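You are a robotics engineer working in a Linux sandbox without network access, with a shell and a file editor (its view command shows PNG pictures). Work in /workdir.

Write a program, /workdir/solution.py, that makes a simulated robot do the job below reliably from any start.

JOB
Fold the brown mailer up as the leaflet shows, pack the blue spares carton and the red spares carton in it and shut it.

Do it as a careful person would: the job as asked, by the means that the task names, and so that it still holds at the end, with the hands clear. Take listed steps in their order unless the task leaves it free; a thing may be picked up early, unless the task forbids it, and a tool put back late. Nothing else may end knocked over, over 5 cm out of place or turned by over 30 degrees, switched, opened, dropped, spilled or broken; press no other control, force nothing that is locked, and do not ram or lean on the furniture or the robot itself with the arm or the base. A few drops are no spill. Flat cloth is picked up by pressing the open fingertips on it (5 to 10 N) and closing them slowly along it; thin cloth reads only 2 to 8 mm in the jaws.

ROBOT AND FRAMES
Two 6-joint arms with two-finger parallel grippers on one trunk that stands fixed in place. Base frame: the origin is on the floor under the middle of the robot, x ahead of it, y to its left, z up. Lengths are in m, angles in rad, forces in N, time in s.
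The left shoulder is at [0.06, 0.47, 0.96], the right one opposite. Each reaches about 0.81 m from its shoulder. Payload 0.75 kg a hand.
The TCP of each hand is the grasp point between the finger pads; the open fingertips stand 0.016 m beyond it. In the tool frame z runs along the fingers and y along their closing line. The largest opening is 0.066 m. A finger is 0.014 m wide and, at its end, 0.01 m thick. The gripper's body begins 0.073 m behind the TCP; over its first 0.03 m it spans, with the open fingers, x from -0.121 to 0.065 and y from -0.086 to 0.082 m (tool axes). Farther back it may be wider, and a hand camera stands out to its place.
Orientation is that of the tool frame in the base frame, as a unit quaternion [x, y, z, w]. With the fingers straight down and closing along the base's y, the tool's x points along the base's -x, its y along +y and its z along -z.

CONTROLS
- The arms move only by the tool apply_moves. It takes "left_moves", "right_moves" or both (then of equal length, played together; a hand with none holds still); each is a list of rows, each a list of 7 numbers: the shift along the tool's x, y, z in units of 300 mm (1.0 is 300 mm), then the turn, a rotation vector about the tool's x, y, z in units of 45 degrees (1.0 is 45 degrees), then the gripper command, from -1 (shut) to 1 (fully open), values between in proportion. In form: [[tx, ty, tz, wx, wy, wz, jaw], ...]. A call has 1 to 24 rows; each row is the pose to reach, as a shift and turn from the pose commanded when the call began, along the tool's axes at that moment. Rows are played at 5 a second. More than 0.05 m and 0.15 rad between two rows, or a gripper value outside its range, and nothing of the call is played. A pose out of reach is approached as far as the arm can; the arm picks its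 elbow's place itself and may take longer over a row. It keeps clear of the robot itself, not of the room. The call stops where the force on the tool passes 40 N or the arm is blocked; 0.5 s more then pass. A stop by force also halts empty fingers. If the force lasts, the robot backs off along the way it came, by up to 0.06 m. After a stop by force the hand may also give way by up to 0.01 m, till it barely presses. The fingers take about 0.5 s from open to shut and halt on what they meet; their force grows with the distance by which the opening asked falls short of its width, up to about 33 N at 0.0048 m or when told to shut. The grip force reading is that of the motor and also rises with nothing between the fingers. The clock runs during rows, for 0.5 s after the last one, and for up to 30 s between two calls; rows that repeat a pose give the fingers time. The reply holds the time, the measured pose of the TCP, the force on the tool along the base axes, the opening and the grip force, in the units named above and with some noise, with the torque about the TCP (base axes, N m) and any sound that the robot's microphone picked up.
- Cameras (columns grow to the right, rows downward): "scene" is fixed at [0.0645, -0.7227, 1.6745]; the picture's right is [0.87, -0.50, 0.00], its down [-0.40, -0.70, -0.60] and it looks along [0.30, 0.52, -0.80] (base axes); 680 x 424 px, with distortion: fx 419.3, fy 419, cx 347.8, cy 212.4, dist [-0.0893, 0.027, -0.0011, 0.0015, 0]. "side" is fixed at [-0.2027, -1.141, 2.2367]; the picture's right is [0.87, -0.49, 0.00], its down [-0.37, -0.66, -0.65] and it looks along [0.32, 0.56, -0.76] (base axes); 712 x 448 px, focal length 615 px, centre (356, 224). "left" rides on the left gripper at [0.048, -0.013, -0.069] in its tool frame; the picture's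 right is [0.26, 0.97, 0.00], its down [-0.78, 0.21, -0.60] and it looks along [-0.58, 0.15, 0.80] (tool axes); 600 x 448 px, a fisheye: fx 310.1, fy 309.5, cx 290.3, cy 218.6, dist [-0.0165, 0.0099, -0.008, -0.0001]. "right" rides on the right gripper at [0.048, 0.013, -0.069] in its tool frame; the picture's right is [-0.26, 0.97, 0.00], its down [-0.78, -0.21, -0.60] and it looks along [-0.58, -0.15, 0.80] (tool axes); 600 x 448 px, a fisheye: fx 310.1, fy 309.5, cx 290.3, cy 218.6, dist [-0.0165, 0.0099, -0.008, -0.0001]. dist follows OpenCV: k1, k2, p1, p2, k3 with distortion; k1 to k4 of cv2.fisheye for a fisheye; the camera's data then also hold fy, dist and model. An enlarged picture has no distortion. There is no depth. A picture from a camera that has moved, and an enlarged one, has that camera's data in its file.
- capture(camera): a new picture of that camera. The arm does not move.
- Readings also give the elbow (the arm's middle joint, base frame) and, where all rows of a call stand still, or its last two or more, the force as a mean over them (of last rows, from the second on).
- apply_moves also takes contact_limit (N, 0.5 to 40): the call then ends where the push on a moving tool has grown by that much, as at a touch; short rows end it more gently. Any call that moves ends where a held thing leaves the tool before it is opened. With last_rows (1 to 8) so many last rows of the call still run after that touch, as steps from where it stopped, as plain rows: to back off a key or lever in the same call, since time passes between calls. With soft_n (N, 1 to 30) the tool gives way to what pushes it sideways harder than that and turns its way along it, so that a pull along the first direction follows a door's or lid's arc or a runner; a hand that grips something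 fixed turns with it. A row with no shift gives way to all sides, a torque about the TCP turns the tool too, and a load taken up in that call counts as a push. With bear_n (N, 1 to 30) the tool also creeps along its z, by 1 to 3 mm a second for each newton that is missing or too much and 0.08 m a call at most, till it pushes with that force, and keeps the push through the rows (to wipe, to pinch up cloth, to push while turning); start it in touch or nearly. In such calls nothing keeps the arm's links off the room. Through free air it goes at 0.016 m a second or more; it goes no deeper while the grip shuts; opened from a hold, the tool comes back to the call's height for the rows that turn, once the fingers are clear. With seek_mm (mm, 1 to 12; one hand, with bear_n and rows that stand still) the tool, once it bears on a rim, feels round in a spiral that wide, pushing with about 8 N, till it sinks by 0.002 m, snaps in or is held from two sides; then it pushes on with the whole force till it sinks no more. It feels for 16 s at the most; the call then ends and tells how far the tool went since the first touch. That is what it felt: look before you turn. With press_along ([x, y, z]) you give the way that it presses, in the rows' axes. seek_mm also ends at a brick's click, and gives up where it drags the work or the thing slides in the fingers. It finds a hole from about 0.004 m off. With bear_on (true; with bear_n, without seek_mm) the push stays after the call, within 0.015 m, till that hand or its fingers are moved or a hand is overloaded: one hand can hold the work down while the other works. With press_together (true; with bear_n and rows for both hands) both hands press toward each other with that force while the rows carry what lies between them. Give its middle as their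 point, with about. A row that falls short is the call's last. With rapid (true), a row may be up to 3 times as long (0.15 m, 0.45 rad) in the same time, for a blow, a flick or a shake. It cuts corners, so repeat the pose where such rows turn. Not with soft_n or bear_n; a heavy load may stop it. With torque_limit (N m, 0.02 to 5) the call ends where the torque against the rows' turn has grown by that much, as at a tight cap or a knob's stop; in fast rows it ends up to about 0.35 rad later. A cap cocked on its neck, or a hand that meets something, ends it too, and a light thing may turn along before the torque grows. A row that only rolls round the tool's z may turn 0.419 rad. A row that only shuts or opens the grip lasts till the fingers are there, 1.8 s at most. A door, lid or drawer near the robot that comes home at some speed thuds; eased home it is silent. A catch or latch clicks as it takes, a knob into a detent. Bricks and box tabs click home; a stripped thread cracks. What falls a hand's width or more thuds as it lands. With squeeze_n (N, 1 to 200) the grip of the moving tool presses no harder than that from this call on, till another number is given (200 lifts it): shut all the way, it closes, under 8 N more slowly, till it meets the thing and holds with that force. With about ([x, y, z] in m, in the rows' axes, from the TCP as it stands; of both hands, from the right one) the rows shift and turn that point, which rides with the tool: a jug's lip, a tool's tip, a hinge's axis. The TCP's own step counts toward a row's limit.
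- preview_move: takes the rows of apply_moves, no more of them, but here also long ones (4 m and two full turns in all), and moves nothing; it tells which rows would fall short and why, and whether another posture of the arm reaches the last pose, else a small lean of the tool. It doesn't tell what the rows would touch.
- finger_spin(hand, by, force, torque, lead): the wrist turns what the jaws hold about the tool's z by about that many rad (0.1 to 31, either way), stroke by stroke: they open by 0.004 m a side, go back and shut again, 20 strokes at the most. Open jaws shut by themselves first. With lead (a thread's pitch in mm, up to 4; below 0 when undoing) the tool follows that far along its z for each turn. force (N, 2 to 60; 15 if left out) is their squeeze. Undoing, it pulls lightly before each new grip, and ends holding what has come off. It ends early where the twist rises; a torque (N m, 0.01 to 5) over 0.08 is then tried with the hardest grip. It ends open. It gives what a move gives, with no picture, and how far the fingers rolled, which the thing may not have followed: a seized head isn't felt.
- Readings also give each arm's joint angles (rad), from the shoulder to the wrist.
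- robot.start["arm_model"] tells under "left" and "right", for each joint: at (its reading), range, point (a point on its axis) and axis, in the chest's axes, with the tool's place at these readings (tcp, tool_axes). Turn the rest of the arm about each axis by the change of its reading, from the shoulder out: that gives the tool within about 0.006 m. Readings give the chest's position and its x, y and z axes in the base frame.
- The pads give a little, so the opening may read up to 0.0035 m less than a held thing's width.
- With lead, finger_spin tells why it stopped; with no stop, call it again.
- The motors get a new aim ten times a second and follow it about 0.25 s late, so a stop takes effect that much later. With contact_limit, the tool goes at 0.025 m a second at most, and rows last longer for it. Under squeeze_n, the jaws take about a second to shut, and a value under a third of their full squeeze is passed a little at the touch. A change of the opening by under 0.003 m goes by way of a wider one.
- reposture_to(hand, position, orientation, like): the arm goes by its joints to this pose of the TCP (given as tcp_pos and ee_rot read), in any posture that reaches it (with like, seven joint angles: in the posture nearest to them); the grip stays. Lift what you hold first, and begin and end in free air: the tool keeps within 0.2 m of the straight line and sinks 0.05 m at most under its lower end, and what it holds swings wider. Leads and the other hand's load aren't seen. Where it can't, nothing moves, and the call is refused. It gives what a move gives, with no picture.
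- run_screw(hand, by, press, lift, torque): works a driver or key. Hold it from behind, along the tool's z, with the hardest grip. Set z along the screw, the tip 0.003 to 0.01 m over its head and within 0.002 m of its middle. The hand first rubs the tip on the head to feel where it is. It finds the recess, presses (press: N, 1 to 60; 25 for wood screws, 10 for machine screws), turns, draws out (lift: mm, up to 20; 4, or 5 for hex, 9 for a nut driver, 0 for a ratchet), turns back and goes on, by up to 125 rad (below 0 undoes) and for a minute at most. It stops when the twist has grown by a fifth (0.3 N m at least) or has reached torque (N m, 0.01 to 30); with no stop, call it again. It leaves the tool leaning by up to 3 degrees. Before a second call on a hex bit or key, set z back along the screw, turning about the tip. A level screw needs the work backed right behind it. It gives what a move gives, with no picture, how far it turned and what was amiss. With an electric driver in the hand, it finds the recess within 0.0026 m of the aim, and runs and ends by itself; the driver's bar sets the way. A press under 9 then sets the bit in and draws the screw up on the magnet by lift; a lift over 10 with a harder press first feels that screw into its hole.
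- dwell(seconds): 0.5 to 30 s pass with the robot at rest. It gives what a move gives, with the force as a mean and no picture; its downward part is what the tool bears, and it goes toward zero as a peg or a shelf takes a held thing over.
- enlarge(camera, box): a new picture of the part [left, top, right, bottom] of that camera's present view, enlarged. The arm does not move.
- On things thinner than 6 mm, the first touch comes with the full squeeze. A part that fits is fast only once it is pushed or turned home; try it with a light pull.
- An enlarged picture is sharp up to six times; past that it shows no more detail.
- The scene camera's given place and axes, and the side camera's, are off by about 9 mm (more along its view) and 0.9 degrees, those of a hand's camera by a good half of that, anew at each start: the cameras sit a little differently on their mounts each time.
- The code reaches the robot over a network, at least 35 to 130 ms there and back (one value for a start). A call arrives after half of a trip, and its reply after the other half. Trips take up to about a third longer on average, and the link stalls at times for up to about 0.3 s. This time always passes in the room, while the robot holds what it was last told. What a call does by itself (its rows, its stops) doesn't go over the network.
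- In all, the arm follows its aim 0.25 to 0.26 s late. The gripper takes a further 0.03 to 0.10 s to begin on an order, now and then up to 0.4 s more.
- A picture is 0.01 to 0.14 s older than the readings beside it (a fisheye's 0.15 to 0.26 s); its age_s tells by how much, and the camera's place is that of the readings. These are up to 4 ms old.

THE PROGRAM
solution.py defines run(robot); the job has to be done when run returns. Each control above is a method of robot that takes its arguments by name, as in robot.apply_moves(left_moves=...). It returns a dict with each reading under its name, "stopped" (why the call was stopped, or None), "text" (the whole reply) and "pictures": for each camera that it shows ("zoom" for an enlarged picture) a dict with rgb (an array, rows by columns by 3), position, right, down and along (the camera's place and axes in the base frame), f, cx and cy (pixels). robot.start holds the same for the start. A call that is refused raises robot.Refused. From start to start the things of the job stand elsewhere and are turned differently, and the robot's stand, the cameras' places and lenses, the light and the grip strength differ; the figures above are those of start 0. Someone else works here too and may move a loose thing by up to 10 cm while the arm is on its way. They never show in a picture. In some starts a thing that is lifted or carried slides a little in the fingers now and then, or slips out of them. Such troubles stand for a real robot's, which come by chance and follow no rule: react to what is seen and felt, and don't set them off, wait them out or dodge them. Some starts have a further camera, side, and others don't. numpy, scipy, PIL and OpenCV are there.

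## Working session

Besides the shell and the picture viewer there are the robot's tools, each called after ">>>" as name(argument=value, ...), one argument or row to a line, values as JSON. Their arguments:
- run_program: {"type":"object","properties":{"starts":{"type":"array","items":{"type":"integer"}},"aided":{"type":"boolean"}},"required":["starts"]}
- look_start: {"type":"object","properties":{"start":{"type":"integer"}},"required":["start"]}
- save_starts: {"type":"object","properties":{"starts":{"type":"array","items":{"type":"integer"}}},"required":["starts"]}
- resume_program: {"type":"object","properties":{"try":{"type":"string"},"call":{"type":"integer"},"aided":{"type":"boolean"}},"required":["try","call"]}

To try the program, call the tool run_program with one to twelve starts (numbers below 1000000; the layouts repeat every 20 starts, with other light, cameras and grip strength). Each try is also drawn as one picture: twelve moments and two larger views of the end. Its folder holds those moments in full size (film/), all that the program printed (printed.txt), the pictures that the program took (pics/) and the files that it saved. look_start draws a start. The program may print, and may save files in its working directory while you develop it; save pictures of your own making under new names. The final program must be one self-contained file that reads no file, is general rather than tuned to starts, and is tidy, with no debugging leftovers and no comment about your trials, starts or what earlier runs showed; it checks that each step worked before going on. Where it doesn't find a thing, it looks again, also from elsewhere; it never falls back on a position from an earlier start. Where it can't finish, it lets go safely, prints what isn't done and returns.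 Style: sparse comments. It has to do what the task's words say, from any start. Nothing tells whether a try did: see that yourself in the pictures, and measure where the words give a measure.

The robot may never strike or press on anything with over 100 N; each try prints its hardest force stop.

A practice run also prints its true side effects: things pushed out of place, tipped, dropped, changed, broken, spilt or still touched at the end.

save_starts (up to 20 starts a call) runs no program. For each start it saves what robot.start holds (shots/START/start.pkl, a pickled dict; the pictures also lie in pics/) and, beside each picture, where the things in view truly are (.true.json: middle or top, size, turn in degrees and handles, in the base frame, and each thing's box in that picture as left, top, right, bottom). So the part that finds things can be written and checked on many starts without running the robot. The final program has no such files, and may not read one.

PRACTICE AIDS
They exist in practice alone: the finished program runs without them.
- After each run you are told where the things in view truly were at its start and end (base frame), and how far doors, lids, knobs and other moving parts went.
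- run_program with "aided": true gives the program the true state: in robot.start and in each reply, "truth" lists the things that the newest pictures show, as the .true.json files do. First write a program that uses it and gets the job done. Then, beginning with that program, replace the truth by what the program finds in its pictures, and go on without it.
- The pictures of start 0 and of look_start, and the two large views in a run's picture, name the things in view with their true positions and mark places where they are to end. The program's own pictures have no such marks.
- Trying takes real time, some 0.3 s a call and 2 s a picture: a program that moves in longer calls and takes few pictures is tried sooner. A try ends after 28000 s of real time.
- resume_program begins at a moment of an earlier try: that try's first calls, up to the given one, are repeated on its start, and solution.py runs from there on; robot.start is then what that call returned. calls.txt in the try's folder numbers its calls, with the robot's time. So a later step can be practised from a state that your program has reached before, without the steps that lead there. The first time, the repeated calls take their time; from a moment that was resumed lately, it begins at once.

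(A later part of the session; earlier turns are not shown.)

```bash
cd /workdir; cat src/h_run.py; cat dev/h.py dev/f.py dev/all.py dev/mk.sh
```

```text
# ---------------------------------------------------------------- the job

LID_PLACE, FRONT_PLACE, WORK_PLACE, PACK_PLACE, SHUT_PLACE = np.array(
    [(0.355, 0.135, 20), (0.385, 0.125, 20), (0.37, 0.06, 0), (0.35, 0.07, 45), (0.375, 0.06, 8)]) * [1, 1, np.pi / 180]
TURNING_SPOT, BLANK_MIDDLE = np.array([0.425, 0.125]), np.array([0.038, 0, 0])
LOCKED = {'outer': 89.5, 'top': 81.5, 'inner': 98, 'front ear': 89.5, 'back ear': 89.5}
ENDS = ('back', 'front')


def stages(place, goal):
    """The places on the way to a goal; a blank that faces the wrong way is first turned round in the open."""
    yaw, way = wrap(place[2]), []
    while abs(yaw) > 0.75 and abs(yaw - goal[2]) > 0.4:
        yaw -= np.clip(yaw - goal[2], -0.95, 0.95)
        way.append(np.r_[TURNING_SPOT - (turn([0, 0, yaw]) @ BLANK_MIDDLE)[:2], yaw])
    return way + [goal]


def swept(route, angles, more=np.zeros((0, 3))):
    """Points of the table that the mailer, and further points that go with it, pass over."""
    skin = np.vstack([PATTERN.skin(PATTERN.fold(np.eye(4), angles)), more])
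    places = [a + apart(a, b) * share for a, b in zip(route, route[1:]) for share in np.linspace(0, 1, 12)]
    return np.vstack([carry(flat_pose(*place, 0), skin[skin[:, 2] < 0.025])[:, :2] for place in places])


def folding_room():
    fingers = np.mgrid[-0.036:0.01:0.008, -0.28:0.281:0.008, 0:1].reshape(3, -1).T
    upright = dict(front=80, back=80)
    return np.vstack([swept([LID_PLACE, FRONT_PLACE], {}), swept([FRONT_PLACE, WORK_PLACE], upright),
                      swept([WORK_PLACE] * 2, upright, fingers)])


class Job(Packer):
    """The steps in their order, each checked and tried again where it did not take."""

    def __init__(self, robot):
        super().__init__(robot)
        self.hold = None

    def until(self, done, attempt, trouble, tries=4):
        for _ in range(tries):
            if done():
                return
            attempt()
        if not done():
            raise Failed(trouble)

    def look(self, *sides, unsure={}):
        """Observes with these hands; if that fails, from higher up and with all loose creases in doubt."""
        if self.observe(*sides, unsure=unsure):
            return
        doubt = {name: (angle - 30, angle + 30) for name, angle in self.angles.items() if name not in self.locked}
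        for ahead in (0.0, -0.04, 0.06):
            self.move({side: [Waypoint(pose(p=(ahead, 0, 0.06)) @ self.home(side).tip, OPEN)] * 3 for side in sides})
            if self.observe(*sides, unsure={**doubt, **unsure}):
                return
        raise Failed('the mailer could not be made out')

    def back_off(self, side, unsure={}):
        self.go_home(side)
        self.look(side, unsure=unsure)

    def let_go(self):
        if self.hold:
            side, self.hold = self.hold[0], None
            self.go_home(side)
            self.look(*SIDES)

    def secure(self, place, side, grip):
        """Has one hand hold the mailer by this grip, near the place where the next stroke needs it."""
        def take_hold():
            self.let_go()
            self.bring(place)
            self.hold = (side, grip.__name__, self.place)
            self.move({side: grip(side)})
            self.look(-side)

        self.until(lambda: self.hold and self.hold[:2] == (side, grip.__name__) and near(self.place, self.hold[2], 10, 6),
                   take_hold, 'the mailer could not be held')

    # ------------------------------------------------------------ moving things about

    def bring(self, goal):
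        def move_on():
            route = [self.place, *stages(self.place, goal)]
            self.make_room(route)
            if near(self.place, route[0], 10, 5):
                self.shift(goal) if self.locked else self.drag(route[1])
                self.look(*SIDES)

        self.until(lambda: near(self.place, goal, 16, 6), move_on, 'the mailer could not be moved', 7)

    def make_room(self, route):
        """Slides the cartons out of the mailer's way."""
        room = cKDTree(np.vstack([swept(route, self.angles)] + ([] if self.locked else [folding_room()])))
        for colour in CARTONS:
            if colour not in self.packed and not self.note_carton(colour, self.sights) and colour not in self.cartons:
                self.find_carton(colour)
        for colour in list(self.cartons) * 3:
            if room.query(carton_points(colour, self.cartons[colour], 0)[:, :2])[0].min() < 0.009:
                plan = self.plan_slide(colour, lambda spots: room.query(spots)[0] > 0.052)
                if plan:
                    self.slide(colour, *plan)
                    self.look(*SIDES)

    def tow(self, sides, goal, pull, force):
        """Takes the mailer along with the hands that are on it."""
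        start, change, base = self.place, apart(self.place, goal), self.base
        count = int(np.linalg.norm(change * [1, 1, 0.2]) / 0.012) + 2
        moves = [flat_pose(*(start + change * k / count), self.table) @ inverse(base) for k in range(count + 1)]
        ways = {}
        for side in sides:
            tips = [T @ self.arm[side].aim for T in moves]
            ways[side] = [Waypoint(B, push=pull * unit((B - A)[:3, 3] + 1e-9) - force * Z) for A, B in zip(tips, tips[1:])]
            self.way_out[side] = [point._replace(tip=moves[-1] @ point.tip) for point in self.way_out[side]]
        self.move(ways)
        self.place = start + change

    def drag(self, goal):
        """Slides the blank with two hands: on its side walls, or for a turn on whatever lies left and right."""
        frames = [flat_pose(*(self.place + apart(self.place, goal) * share), 0) for share in (0, 0.5, 1)]
        spots = mirrored([(0, 184)] + ([] if self.angles else [(0, 122), (-85, 68), (80, 68), (180, 60), (235, 40)]))
        paths = np.array([carry(frame, np.pad(spots, ((0, 0), (0, 1))) / 1000)[:, :2] for frame in frames])

        def grip(side):
            away = paths - self.arm[side].shoulder[:2]
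            far = np.linalg.norm(away, axis=2).max(0)
            k = np.argmax(side * paths[1, :, 1] - 4 * np.maximum(far - 0.66, 0) - 4 * np.maximum(0.24 - paths[..., 0].min(0), 0))
            R = turn([0, 0, np.arctan2(*away[1, k, ::-1])]) @ stance(85 * side, np.interp(far[k], [0.5, 0.7], [10, 36]))
            return self.press(side, *spots[k], frames[1][:3, :3].T @ R, 6)

        self.move({side: grip(side) for side in SIDES})
        self.tow(SIDES, goal, 2.5, 6)
        self.move({side: [self.rise(side, 0), self.rise(side, 12, step=4), self.rise(side, 135)] for side in SIDES})
        self.way_out = {side: [] for side in SIDES}
        self.go_home(*SIDES)

    def shift(self, goal):
        """Slides the box by its pinched front wall."""
        walls = [carry(flat_pose(*place, 0), [-0.05, 0, 0])[:2] for place in (self.place, goal)]
        side = RIGHT if np.linalg.norm(walls - self.arm[RIGHT].shoulder[:2], axis=1).max() < 0.6 else LEFT
        if side == LEFT:
            self.move({RIGHT: [Waypoint(pose(p=(0, -0.14, 0)) @ self.home(RIGHT).tip)]})
        self.move({side: self.hold_front(side, -90, 2)})
        if self.arm[side].width > 0.0005:
            self.tow([side], goal, 0.7, 2)
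        self.go_home(side)
        self.go_home(-side)

    # ------------------------------------------------------------ the leaflet's steps

    def get_ready(self):
        self.find_blank()
        self.calibrate()
        self.go_home(*SIDES)
        self.look(*SIDES)
        self.make_room([self.place, *stages(self.place, LID_PLACE)])

    def start_back(self):
        def attempt():
            self.secure(LID_PLACE, RIGHT, self.hold_middle)
            self.lift_lid()
            self.angles = dict(back=0, lid=2, tuck=0) | self.angles
            self.back_off(LEFT, {'back': (-2, 45)})

        self.until(lambda: self.angle('back') > 16, attempt, 'the back wall would not lift')

    def raise_front(self):
        def attempt():
            self.secure(FRONT_PLACE, LEFT, self.hold_rear)
            self.lift_front() if self.angle('front') < 18 else self.fold_front(146, 8)
            self.angles.setdefault('front', 0)
            self.back_off(RIGHT, {'front': (-2, 100)})

        self.until(lambda: self.angle('front') > 68, attempt, 'the front wall would not stand', 8)
        self.angles |= {('front ear', side): -12 for side in SIDES}

    def raise_back(self):
        def attempt():
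            self.secure(FRONT_PLACE, RIGHT, self.hold_side)
            self.fold_back(155, 6)
            self.angles |= {('back ear', side): -12 for side in SIDES} | dict(lid=4)
            self.back_off(LEFT, {'back': (10, 100)})

        self.until(lambda: self.angle('back') > 68, attempt, 'the back wall would not stand')

    def turn_in_ears(self, sides=SIDES):
        def attempt():
            self.secure(WORK_PLACE, -side, self.hold_side)
            self.fold_ear(wall, side, 158, 3)
            self.back_off(side, {wall: (55, 95), (wall + ' ear', side): (-20, 115)})

        for side in sides:
            for wall in ENDS:
                self.until(lambda: self.angle((wall + ' ear', side)) > 78, attempt, 'an ear would not stay in')

    def square_ends(self):
        def attempt():
            self.secure(WORK_PLACE, LEFT, self.hold_side)
            self.right_wall(wall, RIGHT)
            self.back_off(RIGHT, {wall: (55, 95)})

        for wall in ENDS:
            self.until(lambda: self.angle(wall) > 82.5, attempt, 'the %s wall would not stand upright' % wall)

    def lock_side(self, side):
        outer, top, inner = (('outer', side), ('top', side), ('inner', side))

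        def lift():
            self.secure(WORK_PLACE, -side, self.hold_base)
            self.lift_side(side)
            self.angles = {outer: 0, top: 3, inner: 1} | self.angles
            self.back_off(side, {outer: (-2, 45)})

        self.until(lambda: self.angle(outer) > 10, lift, 'the %s wall would not lift' % NAME[side], 5)
        self.secure(WORK_PLACE, -side, self.hold_base)
        self.roll_side(side)
        self.hold = None
        self.go_home(-side)
        if not self.pinch_side(side):
            raise Failed('the %s wall did not lock' % NAME[side])
        self.angles |= {(name, side): angle for name, angle in LOCKED.items()}
        self.locked |= {(name, side) for name in LOCKED}
        self.go_home(side)
        self.look(*SIDES)

    def lock_right(self):
        self.lock_side(RIGHT)

    def lock_left(self):
        self.lock_side(LEFT)

    def fetch(self, colour):
        """Slides a carton to where the right hand can pick it, or at least reach it."""
        things = self.obstacles(colour)
        high, low = cKDTree(things[things[:, 2] > self.table + 0.07, :2]), cKDTree(things[:, :2])
        start, shoulder = self.cartons[colour][:2], self.arm[RIGHT].shoulder[:2]

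        def handy(spots):
            return ((np.linalg.norm(spots - shoulder, axis=1) < 0.565) & (high.query(spots)[0] > 0.125)
                    & (low.query(spots)[0] > 0.065) & (np.linalg.norm(spots - start, axis=1) > 0.02))

        def nearer(spots):
            return np.linalg.norm(spots - shoulder, axis=1) < min(np.linalg.norm(start - shoulder) - 0.04, 0.7)

        plan = self.plan_slide(colour, handy) or self.plan_slide(colour, nearer)
        if plan:
            self.slide(colour, *plan)
        return plan

    def slot(self):
        """The place along the box for a carton: the end that the other has left free."""
        return next((np.copysign(32, -place[1]) for place in self.packed.values()), 32)

    def pack(self):
        def attempt():
            self.bring(PACK_PLACE)
            for colour in list(self.cartons):
                heading = self.plan_pick(colour, self.slot())
                if heading is not None:
                    self.stow(colour, heading, self.slot())
                    break
            else:
                if not any(self.fetch(colour) for colour in list(self.cartons)):
                    raise Failed('a carton is out of reach')
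            self.look(*SIDES)

        self.until(lambda: len(self.packed) == len(CARTONS), attempt, 'the cartons could not be packed', 14)

    def turn_in_wing(self):
        def attempt():
            self.secure(SHUT_PLACE, RIGHT, self.hold_front)
            self.fold_wing(LEFT)
            self.move({LEFT: [Waypoint()] * 15})
            self.move({LEFT: self.free_wing(LEFT)})
            self.angles[wing] = 100
            self.back_off(LEFT, {wing: (0, 125)})

        wing = ('wing', LEFT)
        self.until(lambda: self.angle(wing) > 92, attempt, 'the left wing would not stay in')

    def shut(self):
        self.secure(SHUT_PLACE, LEFT, self.hold_front)
        self.fold_wing(RIGHT)
        self.angles['wing', RIGHT] = 172
        self.hold = None
        self.go_home(LEFT)

        def attempt():
            self.tilt_lid(RIGHT, 130)
            self.look(LEFT)
            self.tuck_in(LEFT, 118)
            self.back_off(LEFT, {'tuck': (20, 115)})

        self.until(lambda: self.angle('tuck') > 90, attempt, 'the tuck would not go in')
        self.shut_lid(LEFT)
        self.angles |= {'lid': 90, 'tuck': 90, ('wing', RIGHT): 101}
        self.go_home(LEFT)
        self.look(*SIDES)

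    def steps(self):
        return [self.get_ready, self.start_back, self.raise_front, self.raise_back, self.turn_in_ears, self.square_ends,
                self.lock_right, self.lock_left, self.pack, self.turn_in_wing, self.shut]
# ---- dev harness
import pickle, time as _time
LOG=open('log.txt','a')
def log(*a):
    f=lambda x: np.round(x,1).tolist() if isinstance(x,np.ndarray) else (round(float(x),2) if isinstance(x,(float,np.floating)) else x)
    print(*[f(x) for x in a],file=LOG,flush=True)
SHORT={'front wall':'F','back wall':'B','lid':'Lid','tuck flap':'T','lid tuck':'T','left':'l','right':'r','front ear':'FE','back ear':'BE','outer wall':'O','wall top':'Tp','inner wall':'I','lid wing':'W'}
def short(n):
    n=n.replace('brown mailer ','')
    for k in sorted(SHORT,key=len,reverse=True): n=n.replace(k,SHORT[k])
    return n.replace(' ','')
class Spy:
    def __init__(s,robot): s.r=robot; s.start=robot.start; s.Refused=robot.Refused; s.n=0; s.truth={}; s.pics=[]; s.t=0; s.tt=-1; s.moved=True
    def __getattr__(s,name):
        def call(**kw):
            s.n+=1; r=getattr(s.r,name)(**kw); s.t=r.get('time',s.t)
            if r.get('truth'):
                if s.t!=s.tt and name in('capture','enlarge') and s.moved: s.truth={}; s.moved=False
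                if name in('capture','enlarge'): s.truth.update({short(t['name']):t for t in r['truth']})
                else: s.truth={short(t['name']):t for t in r['truth']}; s.moved=True
            if name in('apply_moves','reposture_to'):
                extra=[l for l in r['text'].split('\n') if not l.startswith(('stops so far','time','left_','right_','chest','left joints','right joints'))]
                if extra: log('   TEXT',s.n,' | '.join(extra)[:300])
            return r
        return call
def tstr(job):
    T=job.robot.truth; m=T.get('brownmailer')
    out=' '.join('%s=%d'%(k,round(t['now'])) for k,t in sorted(T.items()) if 'now' in t and abs(t['now'])>1.5)
    if m and job.place is not None:
        out+='  | box err %.0f %.0f %.1f tilt %s'%(*((np.array(m['centre'][:2])-job.place[:2])*1000),np.degrees(wrap(np.radians(m['yaw']+90)-job.place[2])),m['tilt'])
    return out
def watch(job,name,at=None,size=0.5,cam='scene'):
    at=getattr(job,'focus',(30,0,50)) if at is None else at; size=getattr(job,'size',size)
    S=job.cams[cam]; P=carry(job.base,np.array(at)/1000); uv=S.pixels(P); w=size*S.focal/np.linalg.norm(P-S.pose[:3,3])/2
    Hh,W=S.light.shape
    p=job.robot.enlarge(camera=cam,box=[int(b) for b in (max(0,uv[0]-w),max(0,uv[1]-w*.62),min(W,uv[0]+w),min(Hh,uv[1]+w*.62))])['pictures']['zoom']
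    cv2.imwrite(name+'.png',p['rgb'][:,:,::-1]); job.lastpic=name
def hand(job,side,name):
    S=job.see(side); cv2.imwrite(name+'.png',S.lens['rgb'][:,:,::-1]); pickle.dump((S.lens,S.pose,job.robot.truth,job.place,job.table),open(name+'.pkl','wb')); log('##',name,job.robot.n,tstr(job)); return S
def st(job,side,tag=''):
    a=job.arm[side]; B=job.base[:3,:3]
    log('  ',tag,a.name[0],'tip',job.where(side),'err',B.T@(a.tip-a.aim)[:3,3]*1000,'F',B.T@a.force,'w',a.width*1000,'q',np.degrees(a.joints).round().astype(int).tolist())
def sa(job,side,tag=''):
    a=job.arm[side]; B=job.base[:3,:3]
    log('  ',job.__dict__.pop('lastpic',''),tag,a.name[0],job.where(side),'e',B.T@(a.tip-a.aim)[:3,3]*1000,'w',a.width*1000,'g',job.reply.get(a.name+'_finger_force'),tstr(job))
def snap(job):
    m=job.robot.truth.get('brownmailer')
    if m: job.place=np.array([*m['centre'][:2],np.radians(m['yaw']+90)])
def save(job,name):
    d={k:v for k,v in job.__dict__.items() if k not in('robot','arm','cams','sights')}; d['way_out']={s:[tuple(p) for p in w] for s,w in job.way_out.items()}
    pickle.dump((d,{s:a.__dict__ for s,a in job.arm.items()},{k:c.lens for k,c in job.cams.items()},job.robot.n),open('ck_'+name+'.pkl','wb')); log('CHECKPOINT',name,'call',job.robot.n,'t',job.robot.t)
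def begin(robot,cls):
    job=cls(Spy(robot)); job.cams={k:Sight(p) for k,p in robot.start['pictures'].items()}; return job
def load(robot,cls,run,name):
    import glob
    d,arms,cams,n=pickle.load(open(glob.glob('/workdir/runs/%s*/ck_%s.pkl'%(run,name))[0],'rb'))
    job=cls.__new__(cls); job.__dict__.update(d); job.robot=Spy(robot); job.robot.n=n; job.arm={}
    for s,a in arms.items(): job.arm[s]=Arm.__new__(Arm); job.arm[s].push=np.zeros(3); job.arm[s].astray=False; job.arm[s].__dict__.update(a)
    job.way_out={s:[Waypoint(*p) for p in w] for s,w in d.get('way_out',{1:[],-1:[]}).items()}
    job.cams={k:Sight(p) for k,p in cams.items()}; return job
KEYS={'F':'front','B':'back','Lid':'lid','T':'tuck'}
for _s,_c in((LEFT,'l'),(RIGHT,'r')):
    for _k,_n in dict(FE='front ear',BE='back ear',O='outer',Tp='top',I='inner',W='wing').items(): KEYS[_c+_k]=(_n,_s)
def tang(job):
    for k,t in job.robot.truth.items():
        if k in KEYS: job.angles[KEYS[k]]=t['now']
def loc(job,name,*sides):
    S=[]
    for s in sides:
        S.append(job.see(s)); tang(job); cv2.imwrite(name+NAME[s][0]+'.png',S[-1].lens['rgb'][:,:,::-1])
    pickle.dump(([(x.lens,x.pose) for x in S],dict(job.angles),job.place,job.table,job.robot.truth),open(name+'.pkl','wb'))
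    free=[n for n in ('back',) if job.angles.get(n,0)>5 and 'B' not in job.robot.truth]; best=None
    for b in ((0,-12,12) if free else (0,)):
        A=lambda x:{**job.angles,**{n:job.angles[n]+b+a for n,a in zip(free,x[3:])}}
        build=lambda x:(PATTERN.fold(flat_pose(*(job.place+x[:3]),job.table),A(x)),[None]*len(S))
        d,_=refine(S,build,[.01,.01,.08]+[8]*len(free),(20,12,8,5,3)); g=[agreement(x,build(d)[0]) for x in S]
        if best is None or sum(a for a,_ in g)>best[0]: best=(sum(a for a,_ in g),d,A(d),g)
    _,d,job.angles,g=best; d=d[:3]; job.place=job.place+d
    log('##',name,job.robot.n,'moved',d*[1000,1000,57.3],g,'back',job.angles.get('back',0.),tstr(job))
DRY=False
def look(j,name,*sides):
    loc(j,name,*sides)
def chain(B,L,T,r=209.5):
    p=np.array([51.5,1.5]); a=0
    for ang,ln in ((B,58.1),(L,99.8),(T,51.6)):
        a+=ang; d=min(ln,r); p=p+d*np.array([cosd(a),sind(a)]); r-=d
        if r<=0: break
    return p,a
def touch(j,P,n,R,force=0,step=30,jaw=None):
    n=np.array(n,float); k=R.T@n
    tip=np.array(P)+1.5*n+R@np.array([7*np.tanh(k[0]*6),9*np.tanh(k[1]*6),0])
    return j.at(*tip,R,jaw,step,-force*n)
def run_way(j,side,way,n=4,tag=''):
    for k in range(0,len(way),n):
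        j.move({side:way[k:k+n]}); sa(j,side,tag)
def sweep(*a): pass
INV={v:k for k,v in KEYS.items()}
TRUE={}
def cstr(j):
    o=''
    for c in CARTONS:
        t=j.robot.truth.get(c+'sparescarton')
        if t: o+=' %s[%.0f %.0f %.0f %.0f t%s]'%(c[0],*np.array(t['centre'])*1000,t['yaw'],t.get('tilt'))
    return o
class Dev(Job):
    k=0; fakes={}
    def trace(j,side,tag,pic=False):
        if DRY: return
        if pic:
            j.k+=1; mine=tag in('slid','grasp','carry')
            watch(j,'w%03d'%j.k,at=j.where(side) if mine else None,size=.3 if mine else .45)
        sa(j,side,tag+(cstr(j) if pic and mine else ''))
    def observe(j,*sides,unsure={}):
        if DRY:
            j.sights=[]
            for n,(a,b) in unsure.items(): j.angles[n]=j.fake(n)
            return True
        j.k+=1; watch(j,'w%03d'%j.k,size=.5); before=(dict(j.angles),j.place); t=_time.process_time()
        ok=super().observe(*sides,unsure=unsure); name='o%03d'%j.k; T=j.robot.truth
        for s,x in zip(sides,j.sights): cv2.imwrite(name+NAME[s][0]+'.png',x.lens['rgb'][:,:,::-1])
        pickle.dump(([(x.lens,x.pose) for x in j.sights],before[0],before[1],j.table,T,unsure,set(j.locked)),open(name+'.pkl','wb'))
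        m=T.get('brownmailer'); err=' err %.0f %.0f %.0f'%(*((np.array(m['centre'][:2])-j.place[:2])*1000),np.degrees(wrap(np.radians(m['yaw']+90)-j.place[2])))+(' TILT%s'%m['tilt'] if m['tilt'] else '') if m else ''
        show=[n for n in KEYS.values() if n not in j.locked or abs(T.get(INV[n],{'now':j.angles[n]})['now']-j.angles[n])>5]
        log('##',name,j.robot.n,'OK' if ok else 'BAD','%.2f'%j.share,'at',(j.place*[1000,1000,57.3]).round().astype(int).tolist(),'moved',(apart(before[1],j.place)*[1000,1000,57.3]).round().astype(int).tolist(),err,' '.join('%s=%d%s'%(INV[n],round(a),'(%d)'%T[INV[n]]['now'] if INV[n] in T and abs(T[INV[n]]['now']-a)>3.5 else '') for n,a in sorted([(n,j.angles.get(n,0)) for n in show],key=lambda x:INV[x[0]]) if abs(a)>2.5 or abs(T.get(INV[n],{'now':0})['now'])>3.5))
        return ok
    def note_carton(j,colour,sights):
        if DRY:
            if colour not in j.packed: j.cartons.setdefault(colour,TRUE[colour])
            return True
        ok=super().note_carton(colour,sights); t=j.robot.truth.get(colour+'sparescarton'); j.k+=1
        if len(sights)==1: cv2.imwrite('c%03d.png'%j.k,sights[0].lens['rgb'][:,:,::-1])
        pickle.dump(([(x.lens,x.pose) for x in sights],colour,j.place,j.table,dict(j.angles),t),open('c%03d.pkl'%j.k,'wb'))
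        log('   c%03d'%j.k,colour,ok,*((('in' if colour in j.packed else ''),({**j.cartons,**j.packed}[colour]*[1000,1000,57.3]).round(),)if ok else()),'true',t and (np.array(t['centre'])*1000,t['yaw'],t.get('tilt')))
        return ok
    def go(j,first=None,last=None):
        names=[s.__name__ for s in j.steps()]
        for s in j.steps()[names.index(first) if first else 0:names.index(last)+1 if last else None]:
            if s.__name__ not in(first,'get_ready'): save(j,s.__name__)
            log('==',s.__name__)
            try: s()
            except Failed as e:
                log('FAILED',str(e),'t',j.robot.t); print('FAILED',s.__name__,e); return False
        log('DONE t',j.robot.t,'calls',j.robot.n); return True
for _n in('drag','shift','slide','stow','find_carton','lift_lid','lift_front','fold_front','fold_back','fold_ear','right_wall','lift_side','roll_side','pinch_side','fold_wing','tuck_in','shut_lid'):
    def _w(n):
        f=getattr(Job,n)
        def g(j,*a): log(' >',n,*[x*1000 if isinstance(x,np.ndarray) else x for x in a]); return f(j,*a)
        return g
    setattr(Dev,_n,_w(_n))
def dev(robot,run,name):
    j=load(robot,Dev,run,name); j.sights=[]
    for k,v in dict(locked=set(),cartons={},packed={},hold=None).items(): j.__dict__.setdefault(k,v)
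    return j

_above=Arm.above
def _ab(a,tip,h):
    log('   detour',a.name,tip[:3,3]*1000); return _above(a,tip,h)
Arm.above=_ab
def run(robot):
    j=begin(robot,Dev); j.go()
#!/bin/bash
cd /workdir; cat src/[a-y]_*.py dev/h.py dev/f.py dev/$1.py > solution.py; python3 -c "import ast;ast.parse(open('solution.py').read())"; date
```

```bash
cd /workdir; cat dev/dry2.py; cat dev/s.sh dev/ll.sh; nproc; free -g
```

```text
"""dry run of the whole job on saved starts. usage: dry2.py start [v]"""
import sys,json,glob
A=sys.argv[1:]; sys.argv=sys.argv[:1]; __name__='x'
exec(open('/workdir/dev/dry.py').read())
def truth(s):
    T={}
    for f in glob.glob('/workdir/shots/%d/**/*.true.json'%s,recursive=True):
        d=json.load(open(f)); d=d if isinstance(d,list) else d.get('things',d)
        for t in d: T[t['name']]=t
    return T
def fake(j,n):
    k=n if isinstance(n,str) else n[0]; a=j.angles.get(n,0)
    return {'back':25 if a<16 else 86 if a<50 else 76 if j.angles.get(('back ear',RIGHT),0)<50 or j.last=='fold_ear' else 87,'front':30 if a<16 else 87 if j.last!='fold_ear' else 72,'front ear':96,'back ear':93,'outer':18,'wing':101,'tuck':103}[k]
Dev.fake=fake; Dev.capture=Dev.see=lambda *a:None
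VERB='v' in A; _play=play; _log=log
def log(*a):
    if a[0]==' >': J.last=a[1]
    if a[0]=='   detour': a=a+(J.stage,J.last)
    if VERB or a[0] in('FAILED',) or a[1] in('slide','stow','shift') or (a[1]=='drag' and abs(wrap(J.place[2]))>.75): print('  #',*[np.round(x).astype(int).tolist() if isinstance(x,np.ndarray) else round(x,2) if isinstance(x,float) else x for x in a])
def quiet(j,rows,**o):
    n=max(len(j.arm[s].trace) for s in rows); hh=(999,)
    for k in list(range(0,n,2))+[n-1]:
        cur={s:(j.arm[s].trace[min(k,len(j.arm[s].trace)-1)] if s in rows and j.arm[s].trace else (j.arm[s].q,j.arm[s].jaw)) for s in SIDES}
        T={s:j.arm[s].forward(cur[s][0]+j.arm[s].offsets) for s in SIDES}
        if np.linalg.norm(T[1][:3,3]-T[-1][:3,3])<.33: hh=min(hh,hh_gap(T[LEFT],cur[LEFT][1],T[RIGHT],cur[RIGHT][1]))
    if hh[0]<22: print('  HH',hh,j.stage,j.last,list(rows))
    for s in rows:
        a=j.arm[s]; a.sent=rows[s][-1][0] if rows[s][-1] else a.sent; a.joints=a.q.copy(); a.reading=a.forward(a.q); a.width=(a.jaw+1)*.033; a.trace=[]
    return True
def play2(j,rows,**o):
    r=(_play if VERB and (len(A)<3 or j.stage in A[2:]) else quiet)(j,rows)
    for s in rows:
        if j.arm[s].jaw==SHUT: j.arm[s].width=.003 if j.last!='stow' else .037
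    if j.last=='pinch_side': j.clicks+=1
    return r
Hands.play=play2; play=play2
_stow=Dev.stow
def stow(j,c,h,v):
    _stow(j,c,h,v); j.packed[c]=np.r_[-.01,v/1000,0]; del j.cartons[c]
Dev.stow=stow
LASTQ=[None]; _solve=Arm.solve
def solve(a,tip,q):
    r=_solve(a,tip,q); LASTQ[0]=(a.name,tip[:3,3].round(3).tolist(),np.degrees(r[0]).round().astype(int).tolist(),round(r[1],4)); return r
Arm.solve=solve
def main(s,moved=None):
    global J
    T=truth(s); Fake.start=pickle.load(open('/workdir/shots/%d/start.pkl'%s,'rb')); J=j=Dev(Spy(Fake())); j.last=''; j.stage='get_ready'
    for c in CARTONS: t=T[c+' spares carton']; TRUE[c]=np.r_[t['centre'][:2],np.radians(t['yaw'])]
    M=T['brown mailer']; j.place=np.r_[M['centre'][:2],wrap(np.radians(M['yaw']+90))]
    j.find_blank=j.calibrate=lambda:None; print('start',s,j.place.round(2),*[TRUE[c].round(2) for c in CARTONS])
    for st in j.steps():
        j.stage=st.__name__
        if VERB: print('==',j.stage)
        try: st()
        except Failed as e:
            import traceback; tb=traceback.extract_tb(e.__traceback__)
            print('  FAILED',j.stage,j.last,e,[(t.name,t.lineno) for t in tb if t.name not in('main','g','until','attempt')][-6:],LASTQ[0]); break
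for s in (range(20) if A[0]=='all' else [int(x) for x in A[0].split(',')]): main(s)
#!/bin/bash
for d in $(ls -d /workdir/runs/$1*); do echo "$(basename $d): $(grep -E '^ >|^==|^FAILED|^DONE|stopped|BAD|TILT[0-9][0-9]' $d/log.txt | grep -v 'held thing left' | sed -E 's/^ > ([a-z_]+).*/\1/; s/^== (.*)/[\1]/; s/.*TEXT ([0-9]+) (stopped[^(]*\([a-z ]*\): [a-z ]{0,30}).*/<\1 \2>/; s/^## (o[0-9]+).*BAD.*/BAD:\1/; s/^## (o[0-9]+).*(TILT[0-9]+).*/\2/' | uniq -c | awk '{c=$1; $1=""; printf "%s%s", $0, (c>1? "*" c : "")}')"; done
#!/bin/bash
# usage: ll.sh run [width] [from-regex]
d=$(ls -d /workdir/runs/$1* | head -1); echo $d; if [ -n "$3" ]; then sed -n "/$3/,\$p" $d/log.txt; else cat $d/log.txt; fi | grep -v CHECKPOINT | cut -c1-${2:-200}; tail -4 $d/printed.txt
2
               total        used        free      shared  buff/cache   available
Mem:               3           0           3           0           0           3
Swap:              0           0           0
```

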